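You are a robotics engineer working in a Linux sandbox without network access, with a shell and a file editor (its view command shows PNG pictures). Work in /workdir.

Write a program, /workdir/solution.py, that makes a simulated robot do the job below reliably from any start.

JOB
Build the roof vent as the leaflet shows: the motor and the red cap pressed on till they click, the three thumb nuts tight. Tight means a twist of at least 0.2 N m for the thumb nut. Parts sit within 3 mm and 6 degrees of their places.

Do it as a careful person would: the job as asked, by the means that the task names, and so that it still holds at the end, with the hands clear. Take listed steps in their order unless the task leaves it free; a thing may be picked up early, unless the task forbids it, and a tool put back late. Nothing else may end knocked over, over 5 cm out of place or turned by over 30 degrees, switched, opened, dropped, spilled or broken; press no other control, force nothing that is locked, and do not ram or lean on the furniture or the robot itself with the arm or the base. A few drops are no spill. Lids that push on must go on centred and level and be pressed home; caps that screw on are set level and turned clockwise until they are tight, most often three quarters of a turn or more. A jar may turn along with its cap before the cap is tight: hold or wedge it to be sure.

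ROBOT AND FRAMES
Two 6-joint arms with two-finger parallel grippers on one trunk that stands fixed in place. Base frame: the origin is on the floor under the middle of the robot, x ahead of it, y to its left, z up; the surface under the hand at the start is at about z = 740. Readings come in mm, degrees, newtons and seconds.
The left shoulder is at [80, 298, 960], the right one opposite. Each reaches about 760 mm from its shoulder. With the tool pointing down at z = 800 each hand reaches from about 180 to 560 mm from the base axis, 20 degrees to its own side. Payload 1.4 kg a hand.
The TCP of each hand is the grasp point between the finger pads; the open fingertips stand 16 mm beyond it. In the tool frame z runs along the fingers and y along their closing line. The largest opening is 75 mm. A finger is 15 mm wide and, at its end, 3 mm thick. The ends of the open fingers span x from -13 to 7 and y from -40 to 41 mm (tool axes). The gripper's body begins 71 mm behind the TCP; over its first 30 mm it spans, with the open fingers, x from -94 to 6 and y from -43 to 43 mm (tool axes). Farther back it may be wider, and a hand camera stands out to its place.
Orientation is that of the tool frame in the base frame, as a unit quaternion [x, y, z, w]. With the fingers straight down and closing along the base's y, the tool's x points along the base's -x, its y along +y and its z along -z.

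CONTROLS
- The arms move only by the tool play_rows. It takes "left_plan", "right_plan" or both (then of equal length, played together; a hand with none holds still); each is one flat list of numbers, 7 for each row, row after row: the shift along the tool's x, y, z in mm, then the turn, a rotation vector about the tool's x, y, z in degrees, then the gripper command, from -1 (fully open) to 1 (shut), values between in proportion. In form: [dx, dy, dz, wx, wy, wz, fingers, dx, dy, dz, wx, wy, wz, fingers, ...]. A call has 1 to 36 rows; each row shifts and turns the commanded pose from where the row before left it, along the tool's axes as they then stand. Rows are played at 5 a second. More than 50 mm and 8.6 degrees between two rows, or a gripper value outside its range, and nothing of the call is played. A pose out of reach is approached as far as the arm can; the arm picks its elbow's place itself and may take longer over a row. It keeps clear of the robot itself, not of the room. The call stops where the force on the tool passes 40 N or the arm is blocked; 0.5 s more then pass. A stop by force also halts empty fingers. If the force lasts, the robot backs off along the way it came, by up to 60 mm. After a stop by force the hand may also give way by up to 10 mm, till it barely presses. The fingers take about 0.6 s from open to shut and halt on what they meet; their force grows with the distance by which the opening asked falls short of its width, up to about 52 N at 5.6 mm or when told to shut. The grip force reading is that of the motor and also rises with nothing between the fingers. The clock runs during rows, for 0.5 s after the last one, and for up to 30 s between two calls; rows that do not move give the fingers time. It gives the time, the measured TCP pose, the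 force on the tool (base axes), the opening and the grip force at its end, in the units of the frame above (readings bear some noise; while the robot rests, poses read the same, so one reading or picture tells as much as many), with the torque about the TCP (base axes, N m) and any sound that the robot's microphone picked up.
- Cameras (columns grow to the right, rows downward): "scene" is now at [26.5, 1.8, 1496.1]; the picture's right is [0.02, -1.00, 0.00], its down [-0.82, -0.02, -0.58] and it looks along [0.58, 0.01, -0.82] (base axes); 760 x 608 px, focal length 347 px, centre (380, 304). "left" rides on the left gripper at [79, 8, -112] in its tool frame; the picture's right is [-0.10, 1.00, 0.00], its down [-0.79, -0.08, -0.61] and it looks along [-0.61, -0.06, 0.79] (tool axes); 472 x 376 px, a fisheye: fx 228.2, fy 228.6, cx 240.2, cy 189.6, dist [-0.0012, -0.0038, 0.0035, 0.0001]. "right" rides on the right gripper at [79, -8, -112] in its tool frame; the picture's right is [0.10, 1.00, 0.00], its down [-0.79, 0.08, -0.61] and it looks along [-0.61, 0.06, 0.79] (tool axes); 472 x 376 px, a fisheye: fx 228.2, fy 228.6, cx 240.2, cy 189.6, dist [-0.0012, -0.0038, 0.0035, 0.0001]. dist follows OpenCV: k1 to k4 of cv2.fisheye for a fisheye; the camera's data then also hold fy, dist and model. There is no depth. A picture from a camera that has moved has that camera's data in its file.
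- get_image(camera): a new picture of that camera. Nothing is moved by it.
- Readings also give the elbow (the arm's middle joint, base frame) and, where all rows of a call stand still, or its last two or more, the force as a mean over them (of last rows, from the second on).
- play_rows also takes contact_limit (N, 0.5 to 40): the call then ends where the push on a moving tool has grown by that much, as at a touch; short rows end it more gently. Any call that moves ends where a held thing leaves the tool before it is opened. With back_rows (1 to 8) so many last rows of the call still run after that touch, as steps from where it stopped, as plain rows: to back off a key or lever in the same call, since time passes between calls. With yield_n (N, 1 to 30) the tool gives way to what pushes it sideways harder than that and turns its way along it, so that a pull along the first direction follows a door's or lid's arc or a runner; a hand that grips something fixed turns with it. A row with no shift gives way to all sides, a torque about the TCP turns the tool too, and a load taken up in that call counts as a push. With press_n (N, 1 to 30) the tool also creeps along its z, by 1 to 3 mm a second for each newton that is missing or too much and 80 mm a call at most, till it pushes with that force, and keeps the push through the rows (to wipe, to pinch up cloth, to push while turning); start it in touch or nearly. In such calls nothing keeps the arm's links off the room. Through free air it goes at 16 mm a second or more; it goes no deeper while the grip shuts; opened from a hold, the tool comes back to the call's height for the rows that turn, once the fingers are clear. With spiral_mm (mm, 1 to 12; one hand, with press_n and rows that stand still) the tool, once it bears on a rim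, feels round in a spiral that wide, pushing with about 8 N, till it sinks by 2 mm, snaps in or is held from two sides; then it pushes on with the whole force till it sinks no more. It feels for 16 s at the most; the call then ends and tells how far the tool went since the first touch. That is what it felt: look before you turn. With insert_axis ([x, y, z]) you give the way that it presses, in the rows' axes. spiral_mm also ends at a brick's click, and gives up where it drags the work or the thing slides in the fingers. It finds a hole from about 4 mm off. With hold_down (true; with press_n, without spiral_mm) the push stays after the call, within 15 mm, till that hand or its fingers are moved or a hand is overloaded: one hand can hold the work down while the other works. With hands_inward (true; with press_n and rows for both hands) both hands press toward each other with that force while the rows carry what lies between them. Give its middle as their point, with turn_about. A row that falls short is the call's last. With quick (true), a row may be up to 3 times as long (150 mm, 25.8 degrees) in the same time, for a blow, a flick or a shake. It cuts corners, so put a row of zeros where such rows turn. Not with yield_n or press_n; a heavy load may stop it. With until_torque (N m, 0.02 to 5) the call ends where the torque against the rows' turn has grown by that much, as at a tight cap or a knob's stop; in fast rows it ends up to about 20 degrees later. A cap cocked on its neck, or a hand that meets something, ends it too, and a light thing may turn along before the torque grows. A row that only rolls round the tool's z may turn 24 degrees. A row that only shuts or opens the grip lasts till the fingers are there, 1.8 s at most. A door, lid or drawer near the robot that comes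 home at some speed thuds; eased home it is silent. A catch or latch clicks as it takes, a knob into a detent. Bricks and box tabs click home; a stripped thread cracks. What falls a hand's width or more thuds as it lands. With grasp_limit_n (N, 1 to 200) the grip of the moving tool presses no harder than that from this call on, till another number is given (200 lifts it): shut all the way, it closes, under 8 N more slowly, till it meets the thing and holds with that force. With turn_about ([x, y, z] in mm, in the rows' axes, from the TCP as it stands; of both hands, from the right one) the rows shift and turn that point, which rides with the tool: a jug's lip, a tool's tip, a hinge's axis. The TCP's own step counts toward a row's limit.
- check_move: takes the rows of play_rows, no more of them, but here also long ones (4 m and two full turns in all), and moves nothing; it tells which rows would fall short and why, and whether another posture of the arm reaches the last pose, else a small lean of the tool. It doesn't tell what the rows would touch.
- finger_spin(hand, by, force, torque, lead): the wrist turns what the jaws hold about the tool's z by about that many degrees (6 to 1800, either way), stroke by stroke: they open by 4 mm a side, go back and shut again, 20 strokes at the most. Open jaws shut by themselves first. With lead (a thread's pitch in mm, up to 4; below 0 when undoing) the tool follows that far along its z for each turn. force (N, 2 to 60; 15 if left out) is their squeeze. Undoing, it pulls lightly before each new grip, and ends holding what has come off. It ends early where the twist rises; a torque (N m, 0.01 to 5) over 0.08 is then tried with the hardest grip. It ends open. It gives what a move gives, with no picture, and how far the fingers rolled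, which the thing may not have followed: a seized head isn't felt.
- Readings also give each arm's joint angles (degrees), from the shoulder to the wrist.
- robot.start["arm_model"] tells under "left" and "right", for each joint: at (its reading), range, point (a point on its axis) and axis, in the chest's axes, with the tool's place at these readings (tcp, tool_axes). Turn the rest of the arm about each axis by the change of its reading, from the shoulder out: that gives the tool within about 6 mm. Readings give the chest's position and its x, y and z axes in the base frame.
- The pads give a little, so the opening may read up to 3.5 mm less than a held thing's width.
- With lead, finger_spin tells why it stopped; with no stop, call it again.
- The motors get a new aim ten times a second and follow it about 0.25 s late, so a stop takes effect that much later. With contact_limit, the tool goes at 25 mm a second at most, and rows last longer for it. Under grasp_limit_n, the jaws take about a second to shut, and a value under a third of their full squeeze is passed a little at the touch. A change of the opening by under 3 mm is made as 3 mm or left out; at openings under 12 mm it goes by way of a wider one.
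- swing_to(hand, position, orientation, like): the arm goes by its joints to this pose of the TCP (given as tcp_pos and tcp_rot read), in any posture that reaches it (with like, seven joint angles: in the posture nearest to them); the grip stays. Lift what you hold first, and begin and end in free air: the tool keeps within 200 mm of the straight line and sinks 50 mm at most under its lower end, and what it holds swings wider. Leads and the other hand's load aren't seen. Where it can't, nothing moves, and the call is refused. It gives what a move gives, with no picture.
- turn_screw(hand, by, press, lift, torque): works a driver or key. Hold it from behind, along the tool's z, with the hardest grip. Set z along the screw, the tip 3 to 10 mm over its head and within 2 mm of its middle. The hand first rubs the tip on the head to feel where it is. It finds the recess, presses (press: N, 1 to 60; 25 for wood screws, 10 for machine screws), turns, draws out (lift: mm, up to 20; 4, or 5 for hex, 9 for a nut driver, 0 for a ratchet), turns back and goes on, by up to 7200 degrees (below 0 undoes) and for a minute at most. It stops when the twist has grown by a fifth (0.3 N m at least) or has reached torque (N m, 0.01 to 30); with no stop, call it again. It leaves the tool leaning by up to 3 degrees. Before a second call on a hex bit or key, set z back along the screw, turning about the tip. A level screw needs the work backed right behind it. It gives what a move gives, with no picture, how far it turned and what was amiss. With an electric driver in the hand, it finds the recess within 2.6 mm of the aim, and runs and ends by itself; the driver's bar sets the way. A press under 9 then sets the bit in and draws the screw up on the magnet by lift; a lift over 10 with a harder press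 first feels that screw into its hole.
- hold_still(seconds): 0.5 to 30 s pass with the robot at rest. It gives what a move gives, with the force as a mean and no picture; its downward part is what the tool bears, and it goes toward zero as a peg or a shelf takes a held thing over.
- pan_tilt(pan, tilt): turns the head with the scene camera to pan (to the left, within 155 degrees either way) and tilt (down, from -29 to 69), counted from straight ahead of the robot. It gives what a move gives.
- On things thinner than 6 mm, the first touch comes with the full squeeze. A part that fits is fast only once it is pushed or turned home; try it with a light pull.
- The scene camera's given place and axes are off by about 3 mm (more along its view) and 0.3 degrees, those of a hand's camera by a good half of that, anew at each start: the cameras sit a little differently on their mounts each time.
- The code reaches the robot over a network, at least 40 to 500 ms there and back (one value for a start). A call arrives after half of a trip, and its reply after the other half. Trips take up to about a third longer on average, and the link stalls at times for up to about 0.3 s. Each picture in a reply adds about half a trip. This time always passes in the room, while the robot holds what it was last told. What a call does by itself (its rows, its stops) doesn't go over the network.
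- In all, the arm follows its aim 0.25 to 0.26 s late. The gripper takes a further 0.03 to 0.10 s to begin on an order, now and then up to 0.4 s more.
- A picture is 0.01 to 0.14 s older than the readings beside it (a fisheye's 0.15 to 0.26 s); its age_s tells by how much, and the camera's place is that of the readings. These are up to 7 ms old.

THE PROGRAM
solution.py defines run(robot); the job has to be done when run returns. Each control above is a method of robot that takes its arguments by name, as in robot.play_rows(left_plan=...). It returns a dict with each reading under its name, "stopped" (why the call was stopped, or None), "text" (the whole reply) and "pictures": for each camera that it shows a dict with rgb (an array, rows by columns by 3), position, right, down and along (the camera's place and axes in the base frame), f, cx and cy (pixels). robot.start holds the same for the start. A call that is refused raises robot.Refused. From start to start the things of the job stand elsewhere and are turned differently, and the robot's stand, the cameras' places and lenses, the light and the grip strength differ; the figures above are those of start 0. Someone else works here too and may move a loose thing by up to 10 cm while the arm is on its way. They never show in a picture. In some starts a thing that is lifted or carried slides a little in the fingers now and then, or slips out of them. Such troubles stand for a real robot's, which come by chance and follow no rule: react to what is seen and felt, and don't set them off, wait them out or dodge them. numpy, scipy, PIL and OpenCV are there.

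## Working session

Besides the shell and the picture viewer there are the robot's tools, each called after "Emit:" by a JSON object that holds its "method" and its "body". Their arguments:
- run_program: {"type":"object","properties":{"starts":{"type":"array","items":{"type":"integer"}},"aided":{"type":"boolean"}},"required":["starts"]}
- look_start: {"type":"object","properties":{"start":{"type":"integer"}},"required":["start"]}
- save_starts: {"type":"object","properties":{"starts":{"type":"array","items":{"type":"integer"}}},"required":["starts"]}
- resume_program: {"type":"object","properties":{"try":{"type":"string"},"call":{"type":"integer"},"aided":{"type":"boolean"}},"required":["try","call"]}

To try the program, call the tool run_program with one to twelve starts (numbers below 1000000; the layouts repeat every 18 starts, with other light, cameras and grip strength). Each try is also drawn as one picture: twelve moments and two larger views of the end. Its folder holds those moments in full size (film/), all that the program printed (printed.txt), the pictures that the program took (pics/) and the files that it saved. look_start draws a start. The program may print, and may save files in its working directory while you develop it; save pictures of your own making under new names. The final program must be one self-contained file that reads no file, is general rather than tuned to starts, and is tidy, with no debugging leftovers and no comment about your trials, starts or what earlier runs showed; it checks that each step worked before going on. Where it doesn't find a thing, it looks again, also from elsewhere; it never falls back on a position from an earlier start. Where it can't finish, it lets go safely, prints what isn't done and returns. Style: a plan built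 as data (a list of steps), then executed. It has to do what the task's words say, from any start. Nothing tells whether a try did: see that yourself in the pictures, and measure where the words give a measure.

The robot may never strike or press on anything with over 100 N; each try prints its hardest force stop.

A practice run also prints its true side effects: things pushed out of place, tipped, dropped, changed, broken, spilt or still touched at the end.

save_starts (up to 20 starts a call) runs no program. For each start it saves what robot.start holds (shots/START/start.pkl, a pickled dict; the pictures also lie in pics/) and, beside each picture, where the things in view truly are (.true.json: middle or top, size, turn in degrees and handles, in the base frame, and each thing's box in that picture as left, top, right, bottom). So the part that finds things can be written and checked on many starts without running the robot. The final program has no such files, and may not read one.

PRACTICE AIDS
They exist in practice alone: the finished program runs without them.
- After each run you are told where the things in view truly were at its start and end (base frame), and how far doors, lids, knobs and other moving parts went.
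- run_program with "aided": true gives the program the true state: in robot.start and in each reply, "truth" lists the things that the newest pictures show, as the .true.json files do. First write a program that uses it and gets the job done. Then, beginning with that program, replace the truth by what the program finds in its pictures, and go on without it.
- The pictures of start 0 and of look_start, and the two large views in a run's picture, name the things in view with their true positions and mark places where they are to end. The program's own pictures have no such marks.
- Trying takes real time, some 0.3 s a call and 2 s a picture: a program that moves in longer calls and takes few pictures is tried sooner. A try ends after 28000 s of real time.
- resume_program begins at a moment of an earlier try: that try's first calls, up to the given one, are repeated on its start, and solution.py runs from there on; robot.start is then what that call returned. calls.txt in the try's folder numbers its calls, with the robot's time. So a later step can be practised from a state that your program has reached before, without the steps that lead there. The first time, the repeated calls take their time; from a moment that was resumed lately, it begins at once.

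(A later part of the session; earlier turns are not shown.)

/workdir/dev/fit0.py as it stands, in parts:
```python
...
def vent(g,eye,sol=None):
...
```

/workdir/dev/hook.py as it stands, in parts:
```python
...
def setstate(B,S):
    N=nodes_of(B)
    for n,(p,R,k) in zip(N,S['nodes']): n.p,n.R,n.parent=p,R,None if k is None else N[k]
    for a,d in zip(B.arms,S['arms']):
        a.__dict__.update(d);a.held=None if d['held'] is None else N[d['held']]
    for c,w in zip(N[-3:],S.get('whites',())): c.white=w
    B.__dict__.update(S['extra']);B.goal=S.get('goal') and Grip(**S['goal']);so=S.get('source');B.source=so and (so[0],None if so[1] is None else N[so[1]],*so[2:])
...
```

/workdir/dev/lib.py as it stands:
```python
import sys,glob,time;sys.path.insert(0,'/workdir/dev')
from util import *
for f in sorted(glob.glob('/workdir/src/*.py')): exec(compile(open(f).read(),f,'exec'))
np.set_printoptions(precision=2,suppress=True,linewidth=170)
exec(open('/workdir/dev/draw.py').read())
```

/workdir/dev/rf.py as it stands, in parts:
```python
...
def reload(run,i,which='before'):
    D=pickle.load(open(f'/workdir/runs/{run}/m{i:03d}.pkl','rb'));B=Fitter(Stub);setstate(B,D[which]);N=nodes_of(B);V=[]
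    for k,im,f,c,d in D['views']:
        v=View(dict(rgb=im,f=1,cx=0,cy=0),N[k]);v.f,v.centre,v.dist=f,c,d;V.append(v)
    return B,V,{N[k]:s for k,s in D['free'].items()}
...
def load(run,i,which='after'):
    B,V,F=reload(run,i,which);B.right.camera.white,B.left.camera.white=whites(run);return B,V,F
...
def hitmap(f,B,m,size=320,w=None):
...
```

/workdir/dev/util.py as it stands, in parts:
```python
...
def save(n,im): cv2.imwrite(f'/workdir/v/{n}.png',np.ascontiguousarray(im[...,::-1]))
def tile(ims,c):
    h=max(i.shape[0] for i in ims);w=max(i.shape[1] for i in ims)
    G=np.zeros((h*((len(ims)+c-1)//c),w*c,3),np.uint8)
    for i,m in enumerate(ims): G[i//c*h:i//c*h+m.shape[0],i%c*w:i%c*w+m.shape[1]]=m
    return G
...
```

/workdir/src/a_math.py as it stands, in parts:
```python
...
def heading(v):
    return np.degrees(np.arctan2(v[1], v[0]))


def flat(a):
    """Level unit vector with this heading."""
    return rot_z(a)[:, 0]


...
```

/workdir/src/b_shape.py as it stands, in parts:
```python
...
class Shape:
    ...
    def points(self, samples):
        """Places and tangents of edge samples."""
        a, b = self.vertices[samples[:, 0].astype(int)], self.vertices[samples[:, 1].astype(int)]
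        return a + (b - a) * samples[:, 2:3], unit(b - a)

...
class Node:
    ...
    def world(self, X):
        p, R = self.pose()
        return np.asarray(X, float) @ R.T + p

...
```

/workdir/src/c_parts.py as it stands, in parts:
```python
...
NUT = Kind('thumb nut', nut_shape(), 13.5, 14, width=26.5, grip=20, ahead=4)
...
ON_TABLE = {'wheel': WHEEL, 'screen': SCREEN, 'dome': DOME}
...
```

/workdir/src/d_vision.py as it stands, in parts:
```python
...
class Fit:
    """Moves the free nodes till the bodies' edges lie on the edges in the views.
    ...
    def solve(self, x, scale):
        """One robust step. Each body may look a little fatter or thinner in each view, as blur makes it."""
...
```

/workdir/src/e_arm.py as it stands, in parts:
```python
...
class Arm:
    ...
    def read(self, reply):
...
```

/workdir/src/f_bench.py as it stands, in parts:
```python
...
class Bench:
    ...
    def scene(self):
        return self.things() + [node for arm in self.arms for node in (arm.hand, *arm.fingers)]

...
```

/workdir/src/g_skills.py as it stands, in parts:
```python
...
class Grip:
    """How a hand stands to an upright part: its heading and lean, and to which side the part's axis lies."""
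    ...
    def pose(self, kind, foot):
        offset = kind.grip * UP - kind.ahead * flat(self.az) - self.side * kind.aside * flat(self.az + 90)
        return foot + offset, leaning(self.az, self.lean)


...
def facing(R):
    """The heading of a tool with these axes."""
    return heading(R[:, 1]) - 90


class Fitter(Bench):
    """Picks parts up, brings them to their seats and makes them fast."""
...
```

```bash
cd /workdir; ls dev; cat dev/mk.sh dev/hook.py dev/full.py dev/rf.py dev/lg.sh
```

```text
all.py
am.py
ba.py
ba2.py
base0.py
cam.py
col.pkl
col.py
cr.py
draw.py
dry.py
e1.py
e2.py
e3.py
e4.py
ev1.py
ev2.py
ev3.py
far.py
fit0.py
fr.py
fr2.py
fr3.py
fr4.py
fr5.py
full.py
hm.py
hm2.py
hook.py
jq.py
kin.py
kin0.py
lg.sh
lib.py
mk.sh
probe.py
reach.py
rf.py
sh.py
shapes0.py
steps.py
sub.py
t1.py
t10.py
t12.py
t13.py
t14.py
t15.py
t2.py
t3.py
t4.py
t5.py
t6.py
t7.py
t8.py
t9.py
util.py
x1.py
x2.py
x3.py
x4.py
x5.py
#!/bin/bash
cd /workdir; cat src/*.py dev/draw.py dev/hook.py $1 > solution.py; python -c "exec(open('/workdir/solution.py').read())" && rm -f debug.txt
import pickle,time,os,traceback
np.set_printoptions(precision=2,suppress=True,linewidth=170)
_dbg=open('debug.txt','w');_S={'n':0,'m':0,'t':0,'B':None}
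def dbg(*a): print(f"[{_S['n']}]",*a,file=_dbg,flush=True)
class Spy:
    def __init__(s,r): s.r=r;s.start=r.start;s.Refused=r.Refused;s.log=[];changes(r.start.get('truth') or [])
    def __getattr__(s,name):
        def f(**k):
            try: r=getattr(s.r,name)(**k)
            except s.Refused as e: dbg('REFUSED',name,e);raise
            _S['n']+=1;_S['last']=r if 'left_tcp_pos' in r else _S.get('last');changes(r.get('truth') or []);_S['truth']=r.get('truth') or _S.get('truth');_S['t']=r.get('t',_S['t']);s.last=r
            s.log.append((_S['n'],name,k,{a:b for a,b in r.items() if a not in('pictures','text')}))
            ex=[l for l in r['text'].split('\n') if 'reach' in l or not l.startswith(('t:','left','right','chest','head','stops so'))] if name!='get_image' else []
            if (r['stopped'] or ex) and 'torque grew' not in str(r['stopped']): dbg('!!',name,r['stopped'],[e for e in ex if e!=r['stopped']])
            return r
        return f
def nodes_of(B): return B.scene()+[a.camera for a in B.arms]+[B.head]
def state(B):
    N=nodes_of(B);ix=lambda n:None if n is None else N.index(n)
    return dict(n=_S['n'],nodes=[(n.p,n.R,ix(n.parent)) for n in N],arms=[{k:(ix(v) if k=='held' else v) for k,v in a.__dict__.items() if k not in('robot','pair','chain','hand','fingers','camera')} for a in B.arms],
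      extra={k:v for k,v in B.__dict__.items() if isinstance(v,(int,float,str,np.ndarray,set))},whites=[c.white for c in N[-3:]],goal=B.goal and B.goal.__dict__,source=B.source and (B.source[0],ix(B.source[1]),*B.source[2:]))
def setstate(B,S):
    N=nodes_of(B)
    for n,(p,R,k) in zip(N,S['nodes']): n.p,n.R,n.parent=p,R,None if k is None else N[k]
    for a,d in zip(B.arms,S['arms']):
        a.__dict__.update(d);a.held=None if d['held'] is None else N[d['held']]
    for c,w in zip(N[-3:],S.get('whites',())): c.white=w
    B.__dict__.update(S['extra']);B.goal=S.get('goal') and Grip(**S['goal']);so=S.get('source');B.source=so and (so[0],None if so[1] is None else N[so[1]],*so[2:])
def snap(B,name,**more):
    pickle.dump({**state(B),'more':more},open(f'snap_{name}.pkl','wb'));dbg('SNAP',name,'t',_S['t'])
def restore(cls,robot,run,name):
    S=pickle.load(open(f'/workdir/runs/{run}/snap_{name}.pkl','rb'))
    real=robot.start;robot.start=pickle.load(open('/workdir/shots/0/start.pkl','rb'));B=cls(robot);robot.start=real
    setstate(B,S);_S['n']=S['n'];_S['B']=B;return B,S['more']
def nm(B,n): return next((k for k,v in B.parts.items() if v is n),n.kind.name if n.kind else '?')
def wrap_(cls,name):
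    def d(f):
        o=getattr(cls,name);setattr(cls,name,lambda s,*a,**k:f(o,s,*a,**k))
    return d
@wrap_(Bench,'measure')
def _(o,B,views,free,*a,**k):
    b4=[(x.hand.p.copy(),x.hand.R) for x in B.arms];f4={n:(n.p.copy(),n.R) for n in (free or {})};st=state(B)
    f=o(B,views,free,*a,**k);_S['m']+=1
    dbg(f"M{_S['m']}",*[f"{x.name[0]}{(x.hand.p-p).round(1)}{rotvec(x.hand.R@R.T).round(1)}" for x,(p,R) in zip(B.arms,b4) if any(v.node is x.camera for v in views)],
        *[f"{nm(B,n)}{(n.p-p).round(1)}{rotvec(n.R@R.T).round(1)} {f.share.get(n,0):.2f}/{f.count.get(n,0)}" for n,(p,R) in f4.items()],f'vent {f.share[B.vent]:.2f}/{f.count[B.vent]}',f'g{len(a[0])}' if a else '')
    cv2.imwrite(f"m{_S['m']:03d}.jpg",np.hstack([overlay(v,B.things(),B.scene())[200:,110:830] for v in views])[...,::-1],[1,88])
    N=nodes_of(B);pickle.dump(dict(before=st,after=state(B),views=[(N.index(v.node),v.image.clip(0,255).astype(np.uint8),v.f,v.centre,v.dist) for v in views],free={N.index(n):s for n,s in (free or {}).items()}),open(f"m{_S['m']:03d}.pkl",'wb'))
    return f
def F(A): return np.round(_S['last'].get(A.name+'_contact_force',[0])).astype(int)
@wrap_(Arm,'move')
def _(o,A,w,*a,**k):
    q0=A.q;r=o(A,w,*a,**k);dbg('  move',A.name[0],'to',A.pose(w[-1])[0].round(0),'err',(A.hand.p-A.pose(w[-1])[0]).round(1),'eq',(A.q-w[-1]).round(1),'F',F(A),'gap',A.gap);return r
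@wrap_(Arm,'pulse')
def _(o,A,c,*a,**k):
    q0=A.q;r=o(A,c,*a,**k);dbg('  pulse',c.round(2),(A.q-q0).round(2));return r
@wrap_(Arm,'trim')
def _(o,A,p,R,at=None,*a,**k):
    l=A.hand.local(A.hand.p if at is None else at);n=_S['n'];r=o(A,p,R,at,*a,**k)
    if _S['n']>n: dbg('  trim',r,_S['n']-n,(A.hand.world(l)-p-R@l).round(1),rotvec(A.hand.R@R.T).round(1))
    return r
@wrap_(Arm,'jaws')
def _(o,A,*a,**k):
    r=o(A,*a,**k);dbg('jaws',a,'gap',A.gap,'grip',_S['last'][A.name+'_grip_force'],'F',F(A));return r
@wrap_(Arm,'play')
def _(o,A,*a,**k):
    r=o(A,*a,**k)
    if 'until_torque' in k: L=_S['last'];dbg('STROKE',r and r[:20],'gap',A.gap,'grip',L[A.name+'_grip_force'],'T',L[A.name+'_torque'][2],'F',F(A),'z',round(A.hand.p[2]-740,1),'nut',round(_S['B'].parts[_S['step'].part].p[2],1),tru(_S['B'],_S['step']),'t',_S['t'])
    return r
for nme in ('dip','wiggle','push'):
    @wrap_(Arm,nme)
    def _(o,A,*a,nme=nme,**k):
        r=o(A,*a,**k);show(_S['B'],A,nme+str(np.round(a,1)));return r
for nme in ('align','lower','slide','thread','present'):
    @wrap_(Fitter,nme)
    def _(o,B,A,*a,nme=nme,**k):
        r=o(B,A,*a,**k);show(B,A,nme);return r
@wrap_(Fitter,'sight')
def _(o,B,A,**k):
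    m=A.held;g=m.p.copy(),m.R;r=o(B,A,**k)
    if norm(m.p-g[0])>3.5: dbg('SLID',(m.p-g[0]).round(1),rotvec(m.R@g[1].T).round(1))
    show(B,A,'sight');return r
@wrap_(Fitter,'inspect')
def _(o,B,A,st):
    try: o(B,A,st)
    finally: dbg('INSPECT',st.part,np.round(B.offset(st),1),'seat',st.seat,tru(B,st))
@wrap_(Fitter,'choose_grips')
def _(o,B,*a,**k):
    r=o(B,*a,**k);dbg('grips',[(round(g.az),g.lean,g.side) for g in r]);return r
@wrap_(Bench,'locate')
def _(o,B,v,t,c):
    _S['B']=B;s=o(B,v,t,c);dbg('SURVEY',f'{nm(B,t)} {t.p.round()} {round(heading(t.R[:,0]))} {s:.2f}');return s
@wrap_(Fitter,'carry_out')
def _(o,B,st):
    _S['B']=B;_S['step']=st;dbg('STEP',st.part);snap(B,st.part.replace(' ',''));return o(B,st)
@wrap_(Fitter,'recover')
def _(o,B,st,*a):
    dbg('RECOVER',st.part,repr(a[0]),[f.name for f in traceback.extract_tb(a[0].__traceback__) if f.name not in('_','<lambda>')]);snap(B,f"rec{_S['n']}",trouble=(type(a[0]).__name__,str(a[0])),step=st.part);return o(B,st,*a)
def guarded(f):
    def run(robot):
        R=Spy(robot);t=time.time()
        try: f(R)
        except Exception: dbg(traceback.format_exc());print(traceback.format_exc()[-400:])
        dbg('END robot t',_S['t'],'real',round(time.time()-t),'cpu',round(time.process_time()));pickle.dump(R.log,open('calls.pkl','wb'))
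    return run
def tru(B,st):
    name=st.part.split()[0];c=B.parts[st.part].pose()[0]
    T=sorted([t for t in _S.get('truth') or [] if name in t['name']],key=lambda t:norm(t['centre'][:2]-c[:2]))
    return 'TRUE '+' '.join(f"{np.array(t['centre'])-[0,0,740]} y{t['yaw']:.0f} t{t['tilt']} f{t['foot_top_z'][0]-740:.0f}" for t in T[:1])
def show(B,A,t):
    m=A.held
    if m is not None: dbg(t,'foot',(B.vent.local(m.pose()[0])-_S['step'].axis).round(1),'ax',m.pose()[1][:2,2],'F',F(A),'gap',A.gap,tru(B,_S['step']) if t=='sight' else '')
_seen={}
def changes(T):
    for name in {t['name'] for t in T}:
        for t in [t for t in T if t['name']==name]:
            old=_seen.setdefault(name,[]);c=np.array(t['centre'])
            if not any(norm(c-o)<4 for o in old):
                old.append(c);B=_S['B']
                if B and not any(a.held is not None and norm(a.hand.p-c)<90 for a in B.arms) and not (abs(c[:2]-B.vent.p[:2]).max()<95): dbg('SEEN',name,c,'yaw',t['yaw'],'tilt',t['tilt'])
run=guarded(run)
exec(open('/workdir/dev/lib.py').read())
h=open('/workdir/dev/hook.py').read();exec(h[h.index('def nodes_of'):h.index('def snap')]);_S={'n':0}
class Stub:
    start=pickle.load(open('/workdir/shots/0/start.pkl','rb'))
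def reload(run,i,which='before'):
    D=pickle.load(open(f'/workdir/runs/{run}/m{i:03d}.pkl','rb'));B=Fitter(Stub);setstate(B,D[which]);N=nodes_of(B);V=[]
    for k,im,f,c,d in D['views']:
        v=View(dict(rgb=im,f=1,cx=0,cy=0),N[k]);v.f,v.centre,v.dist=f,c,d;V.append(v)
    return B,V,{N[k]:s for k,s in D['free'].items()}
def crop(v,B,X,w=50,k=6,bodies=None):
    im=overlay(v,bodies or B.things(),B.scene(),k);u=(np.array(v.image.shape[1::-1])-1-v.pixels(X)) if v.dist is not None else v.pixels(X);u=(u.clip(0,np.array(v.image.shape[1::-1])-1)*k).astype(int);W=w*k
    return np.pad(im,((W,W),(W,W),(0,0)))[u[1]:u[1]+2*W,u[0]:u[0]+2*W]
import re,functools
@functools.cache
def whites(run):
    out=[]
    for i in (1,4):
        B,V,F=reload(run,i,'after');V[0].balance(B.vent.world(ring(88,FLANGE)));out.append(V[0].node.white)
    return out
def load(run,i,which='after'):
    B,V,F=reload(run,i,which);B.right.camera.white,B.left.camera.white=whites(run);return B,V,F
def cases(pattern='024_start1*'):
    """(run,i,stage,part,clean): clean until the step's first SLID or RECOVER"""
    for run in sorted(glob.glob('/workdir/runs/'+pattern)):
        run=run.split('/')[-1];L=open(f'/workdir/runs/{run}/debug.txt').read().split('\n');part=None;k=0
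        for j,l in enumerate(L):
            if ' STEP ' in l: part=l.split('STEP ')[1];clean=True;k=0
            if 'RECOVER' in l or 'SLID' in L[min(j+1,len(L)-1)]: clean=False
            m=re.search(r'\] M(\d+) ',l)
            if m and part:
                nxt=' '.join(L[j+1:j+3]);stage='sight' if 'sight' in L[j+1] or 'SLID' in L[j+1] else 'inspect' if 'INSPECT' in L[j+1] else f'pick{k}';k+=1
                yield run,int(m[1]),stage,part,clean and not (run.endswith('104') and int(m[1])>34)
def hitmap(f,B,m,size=320,w=None):
    ims=[]
    for mt,miss in zip(f.matches,f.misses()):
        v,body,X=mt[:3]
        if body is not m: continue
        uv=v.pixels(body.world(X));c=(uv.min(0)+uv.max(0))/2;h=w or np.ptp(uv,axis=0).max()/2+8;k=size/2/h
        im=cv2.warpAffine(v.image.clip(0,255).astype(np.uint8),np.array([[k,0,size/2-k*c[0]],[0,k,size/2-k*c[1]]]),(size,size),flags=cv2.INTER_CUBIC)
        for u,t,ms,s in zip(uv,mt[3],miss,mt[5]):
            P=lambda u:tuple(np.round(((u-c)*k+size/2)*16).astype(int))
            cv2.circle(im,P(u),30,(0,80,255) if s==0 else (0,255,0) if abs(ms)<.8 else (255,0,0),-1,cv2.LINE_AA,4)
            if s>0 and abs(ms)>.8: cv2.line(im,P(u),P(t),(255,0,0),1,cv2.LINE_AA,4)
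        ims.append(cv2.putText(np.ascontiguousarray(im[::-1,::-1]),f'{f.share[m]:.2f}',(4,18),0,.6,(255,255,0),2))
    return ims
#!/bin/bash
r=${1:-$(ls /workdir/runs | tail -1)}; grep -vE "${2:-^\[[0-9]+\]   }" /workdir/runs/$r/debug.txt | sed -E "s/; the commanded pose is now the measured one//g; s/ +/ /g; s/\[ /[/g; s/ \]/]/g; s/\. / /g; s/\.\]/]/g"
```

```bash
cd /workdir; cat dev/dry.py dev/far.py dev/ev2.py dev/sh.py dev/sub.py; ls runs | tail -20; ls runs/025_112* | head -20
```

```text
exec(open('/workdir/dev/lib.py').read())
import json,collections
class Fake:
    class Refused(Exception): pass
    def __init__(s,k):
        s.start=pickle.load(open(f'/workdir/shots/{k}/start.pkl','rb'));s.r={a:b for a,b in s.start.items() if a!='pictures'};s.rows=0;s.calls=0;s.worst={}
    def play_rows(s,**k):
        A=next(a for a in B.arms if a.name+'_plan' in k);rows=np.reshape(k[A.name+'_plan'],(-1,7));s.rows+=len(rows);s.calls+=1
        p,R=np.array(s.r[A.name+'_tcp_pos']),Rotation.from_quat(s.r[A.name+'_tcp_rot']).as_matrix()
        who=[]
        for r in rows:
            p=p+R@r[:3];R=R@rot(r[3:6]);gap=37.5*(1-r[6])
        q=A.chain.ik(p,R)
        if q is None: print('NO IK',cur.part,who);q=A.q
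        if 'wiggle' in who or 'pulse' in who or 'chase' in who or 'until_torque' in k: pass
        w=B.parts[cur.part].kind.width if cur else 0
        s.r.update({A.name+'_tcp_pos':p,A.name+'_tcp_rot':Rotation.from_matrix(R).as_quat(),A.name+'_joint angles':np.insert(q,2,0),A.name+'_finger_gap':max(gap,w),'stopped':None,'text':'','heard':'snap'})
        if 'until_torque' in k:
            n=B.parts[cur.part];n.p=n.p-2*UP*(n.p[2]>111)
            if n.p[2]<=111: s.r['stopped']='torque'
        return s.r
    def swing_to(s,**k): return s.r
import inspect
class FF: share=count=collections.defaultdict(lambda:1)
Bench.measure=lambda *a,**k:FF;Arm.picture=lambda s:None;Bench.spot=lambda *a:None;Fitter.sight=lambda *a,**k:FF
Arm.trim=lambda s,p,R,*a,**k:s.play([s.solve(p,R)])
Arm.wiggle=lambda s,*a:s.play([s.solve(s.hand.p-(1 if s.held.kind is NUT else 5)*UP,s.hand.R)])
def insp(s,arm,step): m=s.parts[step.part];m.p=np.array([*step.axis[:2],step.seat+6*(m.kind is NUT)])
Fitter.inspect=insp;Fitter.thread=lambda s,a,st:a.play([a.solve(*s.choose_stroke(a,st)[1].pose(NUT,a.held.pose()[0]))]);oc=Arm.chase;Arm.chase=lambda s,qs,press=0:list(qs)
om=Arm.move
def mv(A,w,step=40,opening=None,touch=False):
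    who=[];f=sys._getframe(1)
    while f: who.append(f.f_code.co_name);f=f.f_back
    key=(cur.part if cur else 'cal',[w for w in who if w not in('go','travel','lift')][0]);W=robot.worst
    for q in A.course(w,12):
        p,R=A.pose(q);c=B.clearance(p,R,opening or A.gap,[B.parts[cur.part]] if cur else []);d=B.apart((p,R),B.other(A).hand.pose())
        if c<2.5: W[key]=round(float(min(c,W.get(key,99))),1)
        if d<55: W[key+('hand',)]=round(min(d,W.get(key+('hand',),99)))
    om(A,w,step,opening,touch)
Arm.move=mv
for K in (MOTOR,DOME): K.weight=0
og=Fitter.choose_grips
def cg(s,a,st): r=og(s,a,st);G[st.part]=a.name[0]+'%d/%d>%d'%(r[0].lean,r[0].az,r[1].az);return r
Fitter.choose_grips=cg
os_=Fitter.choose_stroke
def cs(s,a,st): r=os_(s,a,st);G['s'+st.part]='%d[%d,%d]'%(r[0].lean,r[0].az,r[1].az);return r
Fitter.choose_stroke=cs
for k in map(int,sys.argv[1:]):
    robot=Fake(k);B=Fitter(robot);cur=None;G={};t=time.time()
    T={}
    for c in ('scene','left','right'):
        T|={t['name']:t for t in json.load(open(f'/workdir/shots/{k}/pics/000_{c}.true.json'))['things']}
    B.vent.p=np.array([580,97 if k==13 else 0,740.])
    for n,m in (('parts board',B.board),('fan wheel',B.parts['wheel']),('fly screen',B.parts['screen']),('vent dome',B.parts['dome'])):
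        if n not in T: print('no truth',n);m.p=np.array([450,250,740.]);m.R=rot_z(-85);continue
        m.p=np.r_[T[n]['centre'][:2],740];m.R=rot_z(T[n]['yaw']+(90 if n=='vent dome' else 0))
    for a in B.arms: B.park(a)
    for a in B.arms[::-1]:
        for az,lean,back,height in ((-30, 35, 70, 190), (-60, 50, 110, 165), (-5, 45, 60, 165)): B.travel(a,B.vent.p-back*flat(az*a.side)+height*UP,leaning(az*a.side,lean))
        if a is B.right: B.park(a)
    for cur in build_plan():
        try:
            B.install(cur)
            if cur.fastening=='thread': B.screw_down(cur)
        except Trouble as e:
            import traceback;print('  FAIL',k,cur.part,e,[f.name for f in traceback.extract_tb(e.__traceback__)])
            for a in B.arms: a.held=None
            m=B.parts[cur.part];m.parent=B.vent;m.R=EYE3;insp(B,None,cur)
    B.withdraw()
    print(k,'rows',robot.rows,*[' '.join(a)+f'={b};' for a,b in robot.worst.items()],*[f'{a[:2]}{a[-1]}:{b}' for a,b in G.items()] if len(sys.argv)<5 else '',flush=True)
exec(open('/workdir/dev/rf.py').read())
st=build_plan()[int(sys.argv[2])]
B=Fitter(Stub);S=pickle.load(open(f'/workdir/runs/025_start112/snap_{st.part.replace(" ","")}.pkl','rb'));setstate(B,S)
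A=B.right if st.part=='dome' else B.left;A.terms[:]=0;A.terms[21]=float(sys.argv[1]);A.terms[3]=A.terms[21]/4.2;B.vent.p=np.array([579.5,float(sys.argv[3]) if sys.argv[3:] else 0,740])
foot=B.place(st,st.seat);part=B.parts[st.part];k=part.kind
azs=np.arange(20,-83,-6)*A.side
print(st.part,*[f'{a:7d}' for a in azs])
for lean in range(31,68,3):
    row=[]
    for az in azs:
        p,R=Grip(az,lean).pose(k,foot);q=A.solve(p,R);q2=A.solve(p+(st.mouth-st.seat+15)*UP,R)
        row.append('      .' if min(A.chain.room(q),A.chain.room(q2))<-3 else f'{min(q[2],q2[2]):3.0f}/{B.clearance(p,R,k.width+12,[part]):3.0f}')
    print(lean,'   ',*row)
exec(open('/workdir/dev/rf.py').read())
import collections
plan={s.part:s for s in build_plan()};T=collections.defaultdict(list);what=sys.argv[1]
om=Bench.measure
def mm(B,views,free,guesses=({},),*a,**k):
    global last
    f=om(B,views,free,guesses,*a,**k);last=(f,len(guesses));return f
Bench.measure=mm
for run,i,stage,part,clean in cases():
    if not stage.startswith(what) or (len(sys.argv)>2 and part.split()[0] not in sys.argv[2:]): continue
    txt=open(f'/workdir/runs/{run}/debug.txt').read();pre=txt[:txt.index(f'] M{i} ')].rsplit(' STEP ',1)[1]
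    if 'RECOVER' in pre or 'SLID' in ''.join(pre.split('\n')[:-2]) or (what=='sight' and 'SLID' in pre): continue
    A0,_,_=load(run,i,'after');ref=A0.parts[part].pose()[0]
    B,V,F=load(run,i,'before' if what!='inspect' else 'after');m=B.parts[part];st=plan[part]
    for v in V:
        for A in B.arms:
            if A.camera is v.node: A.picture=lambda v=v:v
    A=next(a for a in B.arms if a.camera is V[0].node);t=time.time();err=''
    try:
        if what=='sight': B.sight(A,touching='wiggle' in pre.split('\n')[-2])
        elif what=='inspect': B.inspect(A,st)
        else: B.spot(A,m,*((40,.45) if stage=='pick0' else (12,.25)))
    except Trouble as e: err=str(e)
    d=m.pose()[0]-ref;T[part.split()[0],stage].append((last[0].share[m],norm(d),last[1],time.time()-t,B.height(st)))
    if err or norm(d)>1.8: print(run[-3:],i,part,stage,d.round(1),'h',B.height(st).round(1),f'{last[0].share[m]:.2f}',last[1],err)
for k in sorted(T):
    a=np.array(T[k]);print(k,len(a),'share',np.percentile(a[:,0],[0,10,50]),'diff',np.percentile(a[:,1],[50,90]),'guesses',a[:,2].mean().round(2),'t',a[:,3].mean().round(1),np.percentile(a[:,4],[0,50,100]) if what=='inspect' else '')
import sys,cv2,numpy as np
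sys.path.insert(0,'/workdir/dev');from util import *
run=sys.argv[1];k=float(sys.argv[2]);ims=[]
for i in sys.argv[3:]:
    im=cv2.imread(f'/workdir/runs/{run}/m{int(i):03d}.jpg')[...,::-1]
    for j in range(0,im.shape[1],720): ims.append(cv2.putText(up(im[:,j:j+720],k),i,(5,25),0,.8,(255,255,0),2))
save('a',tile(ims,int(1950//(720*k))))
def sub(path,pairs):
    s=open(path).read()
    for a,b in pairs:
        assert s.count(a)==1,(path,a,s.count(a))
        s=s.replace(a,b)
    open(path,'w').write(s)
def cut(path,a,b,new):
    s=open(path).read();assert s.count(a)==1,(a,s.count(a));i=s.index(a);j=s.index(b,i+1) if b else len(s)
    open(path,'w').write(s[:i]+new+s[j:])
024_start110
024_start111
025_start112
025_start113
025_start114
025_start115
025_start116
025_start117
025_start118
025_start119
025_start120
025_start121
025_start122
025_start123
026_start114
026_start116
026_start118
027_start112
027_start117
027_start118ls: cannot access 'runs/025_112*': No such file or directory
```

```bash
cd /workdir; dev/lg.sh 025_start123 | tail -40 | cut -c1-260; cat dev/lib.py dev/draw.py
```

```text
[153] sight foot [-1.8 0.8 57.9] ax [0.02 -0.01] F [-3 1 3] gap 2.2 TRUE [579 -1 82] y-143 t1 f55
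[154] lower foot [-1.3 -0.1 57.6] ax [0.02 -0.01] F [1 0 0] gap 2.2 
[155] push[4] foot [-0.8 0.7 57.4] ax [0.02 -0.01] F [-4 2 0] gap 2.2 
[156] jaws (15,) gap 15.0 grip 0.1 F [-2 1 -1]
[159] M40 l[0.4 -0.1 0.9][-0 -0.1 0] r[0.1 -0.3 -0.1][-0 0 -0] screen[0.3 -0.9 0.5][-0.2 0.1 -0.6] 0.40/270 vent 0.90/512 g2
[159] INSPECT screen [0.9 56] seat 55 TRUE [579 -1 80] y-143 t0 f56
[159] RECOVER screen Lost('the fly screen does not show at its seat') ['carry_out', 'install', 'inspect']
[159] SNAP rec159 t 343.5
[160] jaws (31.0,) gap 31.0 grip 0.0 F [-4 2 -1]
[164] SURVEY screen [643 -152 740] 0 0.16
[164] SURVEY screen [438 283 740] -4 0.20
[166] SURVEY screen [642 -152 740] -2 0.14
[166] SURVEY screen [758 -0 740] -2 0.26
[168] SURVEY screen [624 -106 740] 0 0.14
[168] SURVEY screen [440 348 740] 0 0.25
[171] SURVEY screen [631 108 740] 2 0.19
[171] SURVEY screen [759 -135 740] 0 0.20
[172] RECOVER screen Lost('the fly screen is nowhere to be seen') ['carry_out', 'recover', 'search', 'find']
[172] SNAP rec172 t 382.6
[174] SURVEY screen [758 2 740] -2 0.29
[174] SURVEY screen [758 2 740] -2 0.29
[176] SURVEY screen [755 5 740] -2 0.26
[176] SURVEY screen [756 5 740] -2 0.25
[178] SURVEY screen [754 -148 740] -2 0.18
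[178] SURVEY screen [440 348 740] 0 0.25
[181] SURVEY screen [759 -132 740] -4 0.21
[181] SURVEY screen [643 111 740] -4 0.20
[182] RECOVER screen Lost('the fly screen is nowhere to be seen') ['carry_out', 'recover', 'search', 'find']
[182] SNAP rec182 t 406.9
[184] SURVEY screen [755 8 740] 0 0.23
[184] SURVEY screen [759 1 740] 0 0.23
[186] SURVEY screen [757 2 740] -2 0.26
[186] SURVEY screen [757 1 740] -2 0.26
[188] SURVEY screen [755 155 740] -2 0.19
[188] SURVEY screen [440 348 740] 0 0.25
[191] SURVEY screen [643 109 740] 2 0.20
[191] SURVEY screen [643 109 740] 0 0.20
[193] jaws (75,) gap 74.9 grip 0.0 F [0 0 -2]
[194] jaws (75,) gap 74.9 grip 0.0 F [0 -1 1]
[194] END robot t 434.2 real 739 cpu 59
import sys,glob,time;sys.path.insert(0,'/workdir/dev')
from util import *
for f in sorted(glob.glob('/workdir/src/*.py')): exec(compile(open(f).read(),f,'exec'))
np.set_printoptions(precision=2,suppress=True,linewidth=170)
exec(open('/workdir/dev/draw.py').read())
def overlay(view,bodies,scene,k=2):
    im=cv2.resize(np.clip(view.image,0,255).astype(np.uint8),None,fx=k,fy=k,interpolation=cv2.INTER_CUBIC)
    for b in bodies:
        sm=view.samples(b,scene,4)
        for u in view.pixels(b.world(b.shape.points(sm)[0])): cv2.circle(im,tuple(np.round(((u+.5)*k-.5)*16).astype(int)),12,(0,255,0),-1,cv2.LINE_AA,4)
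    return np.ascontiguousarray(im[::-1,::-1]) if view.dist is not None else im
```

```bash
cd /workdir; cat > dev/x6.py <<'E'
exec(open('/workdir/dev/rf.py').read())
run,i,name=sys.argv[1],int(sys.argv[2]),sys.argv[3]
B,V,F=reload(run,i,'after');m=B.parts[name]
f=Fit(V,[m],B.scene(),{m:(.1,)*6},(1.5,))
save('a',tile(hitmap(f,B,m,640),2))
E
python dev/x6.py 025_start123 40 screen; grep -h INSPECT runs/025_start1*/debug.txt -B1 | grep -oE "(motor|wheel|cap|screen|sleeve .|dome|nut .)\[.*vent" | sed -E 's/\[[^]]*\]//g' | awk '{print $1,$(NF-1)}' | sort | awk '{a[$1]=a[$1]" "$2} END{for(k in a)print k,a[k]}'
```

```text
screen  0.40/270 0.52/254 0.53/249 0.61/249 0.61/257 0.62/265 0.72/254 0.74/263 0.75/265 0.83/263 0.95/257
cap  0.88/50 0.90/49 0.92/49 0.92/50 0.92/50 0.94/50 0.94/50 0.94/50 0.95/41 0.96/49 0.96/50
wheel  0.54/403 0.55/400 0.55/401 0.57/423 0.58/414 0.58/415 0.58/420 0.58/431 0.60/403 0.60/403 0.60/416
nut  0.68/41 0.81/47 0.88/43
motor  0.59/150 0.64/148 0.64/154 0.67/148 0.68/143 0.70/145 0.72/147 0.74/148 0.76/148 0.76/148 0.77/148
dome  0.81/271 0.83/279 0.89/280
sleeve  0.62/80 0.63/76 0.64/75 0.67/78 0.70/74 0.72/75 0.74/74 0.74/78 0.78/79 0.80/74 0.80/76 0.82/40 0.82/40 0.82/77 0.83/78 0.84/38 0.84/80 0.85/75 0.85/75 0.87/79 0.88/40 0.88/73 0.90/29 0.90/40 0.91/75 0.94/35 0.95/38 1.00/35 1.00/38
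```

View /workdir/v/a.png

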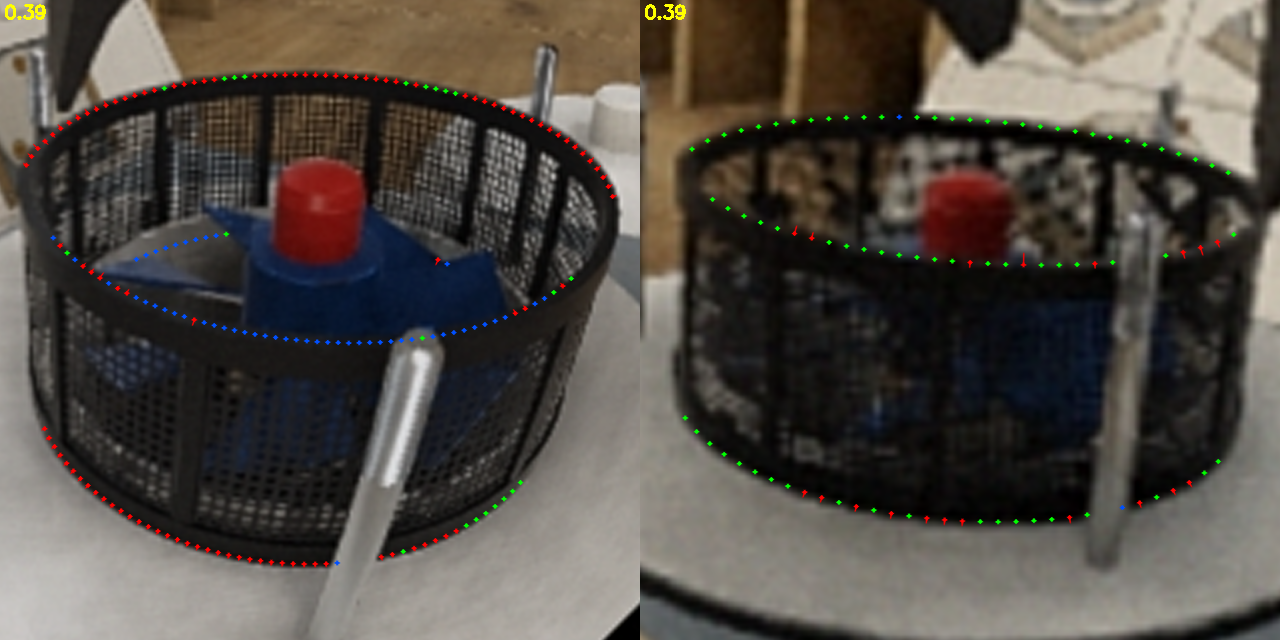

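```bash
cd /workdir; cat > dev/x7.py <<'E'
exec(open('/workdir/dev/rf.py').read())
for run in sorted(glob.glob('runs/02[45]_*')):
    fs=sorted(glob.glob(run+'/m*.pkl'))
    if len(fs)<12: print(run,'few');continue
    B=Fitter(Stub);setstate(B,pickle.load(open(fs[-1],'rb'))['after'])
    S=pickle.load(open(run+'/snap_motor.pkl','rb'));B0=Fitter(Stub);setstate(B0,S)
    foot=B.vent.world([77.1,0,110]);out=[]
    for A in B.arms:
        p,R=Grip(heading(foot-A.chain.points[0]),53).pose(NUT,foot);
        e=lambda d:(lambda q:0 if q is None else q[2])(A.solve(p-d*flat(facing(R)),R))
        d=next(d for d in range(-60,60) if e(d)>45)
        out.append(f'{A.name[0]} elbow {e(0):3.0f} spare {-d:3d} pitch {A.terms[3]:4.1f}')
    print(run[-3:],int(run[-3:])%18,*out,'vent',B.vent.p[:2].round(),'board',B0.board.p[:2].round(),round(heading(B0.board.R[:,0])),*[f'{n} {B0.parts[n].p[:2].round()}' for n in ON_TABLE])
E
python dev/x7.py
```

```text
100 10 l elbow  56 spare  15 pitch  2.1 r elbow  55 spare  14 pitch  2.2 vent [576.  -9.] board [448. 271.] -111 wheel [725. 174.] screen [748. 357.] dome [ 585. -289.]
101 11 l elbow  59 spare  21 pitch  3.6 r elbow  31 spare -13 pitch -3.7 vent [578.  -7.] board [425. 248.] -111 wheel [640. 191.] screen [729. 351.] dome [ 552. -268.]
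102 12 l elbow  55 spare  13 pitch  1.3 r elbow  55 spare  14 pitch  1.6 vent [579.  -0.] board [402. 254.] -79 wheel [551. 223.] screen [785. 355.] dome [ 549. -275.]
103 13 l elbow  74 spare  51 pitch  1.4 r elbow   0 spare -31 pitch  4.0 vent [582. 107.] board [398. 272.] -125 wheel [622. 302.] screen [709. 486.] dome [ 540. -192.]
104 14 l elbow  51 spare   8 pitch -0.4 r elbow  55 spare  14 pitch  0.8 vent [584.  -2.] board [508. 280.] -97 wheel [654. 228.] screen [690. 380.] dome [ 570. -235.]
105 15 l elbow  54 spare  13 pitch  0.4 r elbow  55 spare  13 pitch  0.4 vent [581.   2.] board [459. 277.] -75 wheel [640. 212.] screen [663. 383.] dome [ 509. -244.]
106 16 l elbow  56 spare  16 pitch  2.3 r elbow  57 spare  17 pitch  1.7 vent [578.   1.] board [454. 211.] -121 wheel [676. 181.] screen [738. 380.] dome [ 515. -308.]
107 17 l elbow  58 spare  18 pitch  3.3 r elbow  62 spare  26 pitch  4.4 vent [587.   5.] board [479. 284.] -76 wheel [681. 223.] screen [715. 386.] dome [ 533. -297.]
108 0 l elbow  52 spare   9 pitch -0.1 r elbow  57 spare  18 pitch  1.6 vent [581.   6.] board [457. 272.] -80 wheel [629. 196.] screen [669. 406.] dome [ 562. -229.]
109 1 l elbow  49 spare   5 pitch -1.1 r elbow  46 spare   1 pitch -2.1 vent [587.   0.] board [503. 241.] -93 wheel [672. 218.] screen [693. 397.] dome [ 590. -307.]
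110 2 l elbow  56 spare  16 pitch  2.0 r elbow  42 spare  -4 pitch -3.5 vent [574.   1.] board [475. 282.] -92 wheel [634. 224.] screen [625. 375.] dome [ 500. -243.]
111 3 l elbow  47 spare   2 pitch -1.0 r elbow  49 spare   5 pitch -0.1 vent [584.  -6.] board [471. 230.] -89 wheel [673. 203.] screen [617. 358.] dome [ 564. -290.]
112 4 l elbow  56 spare  16 pitch  1.9 r elbow  48 spare   3 pitch -1.3 vent [581.   1.] board [415. 265.] -91 wheel [562. 176.] screen [577. 391.] dome [ 550. -304.]
113 5 l elbow  53 spare  10 pitch  0.6 r elbow  54 spare  13 pitch  1.3 vent [585.  -2.] board [433. 230.] -61 wheel [708. 192.] screen [723. 385.] dome [ 516. -257.]
runs/025_start114 few
115 7 l elbow  53 spare  11 pitch  0.8 r elbow  42 spare  -4 pitch -3.2 vent [587.   0.] board [415. 249.] -116 wheel [629. 218.] screen [717. 372.] dome [ 511. -245.]
116 8 l elbow  58 spare  19 pitch  2.6 r elbow  55 spare  14 pitch  1.5 vent [584.  -1.] board [507. 272.] -98 wheel [671. 183.] screen [704. 355.] dome [ 540. -289.]
117 9 l elbow  62 spare  26 pitch  4.5 r elbow  62 spare  26 pitch  6.0 vent [587.   0.] board [439. 284.] -80 wheel [623. 183.] screen [650. 385.] dome [ 460. -274.]
118 10 l elbow  55 spare  13 pitch  2.0 r elbow  54 spare  13 pitch  1.9 vent [580.  -4.] board [449. 275.] -111 wheel [727. 178.] screen [750. 361.] dome [ 590. -287.]
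119 11 l elbow  59 spare  22 pitch  3.6 r elbow  34 spare -12 pitch -5.2 vent [584.   4.] board [426. 262.] -111 wheel [643. 202.] screen [731. 364.] dome [ 561. -261.]
120 12 l elbow  55 spare  14 pitch  1.3 r elbow  57 spare  17 pitch  1.8 vent [577.  -2.] board [400. 257.] -79 wheel [549. 220.] screen [783. 353.] dome [ 546. -278.]
121 13 l elbow  74 spare  52 pitch  1.5 r elbow   0 spare -30 pitch  3.8 vent [577.  98.] board [397. 264.] -125 wheel [617. 291.] screen [704. 473.] dome [ 533. -201.]
122 14 l elbow  51 spare   8 pitch -0.6 r elbow  55 spare  13 pitch  1.4 vent [580.  -2.] board [505. 278.] -97 wheel [649. 225.] screen [686. 377.] dome [ 565. -235.]
123 15 l elbow  54 spare  12 pitch  0.3 r elbow  55 spare  14 pitch  0.5 vent [582.   1.] board [463. 274.] -74 wheel [642. 210.] screen [665. 380.] dome [ 509. -245.]
```

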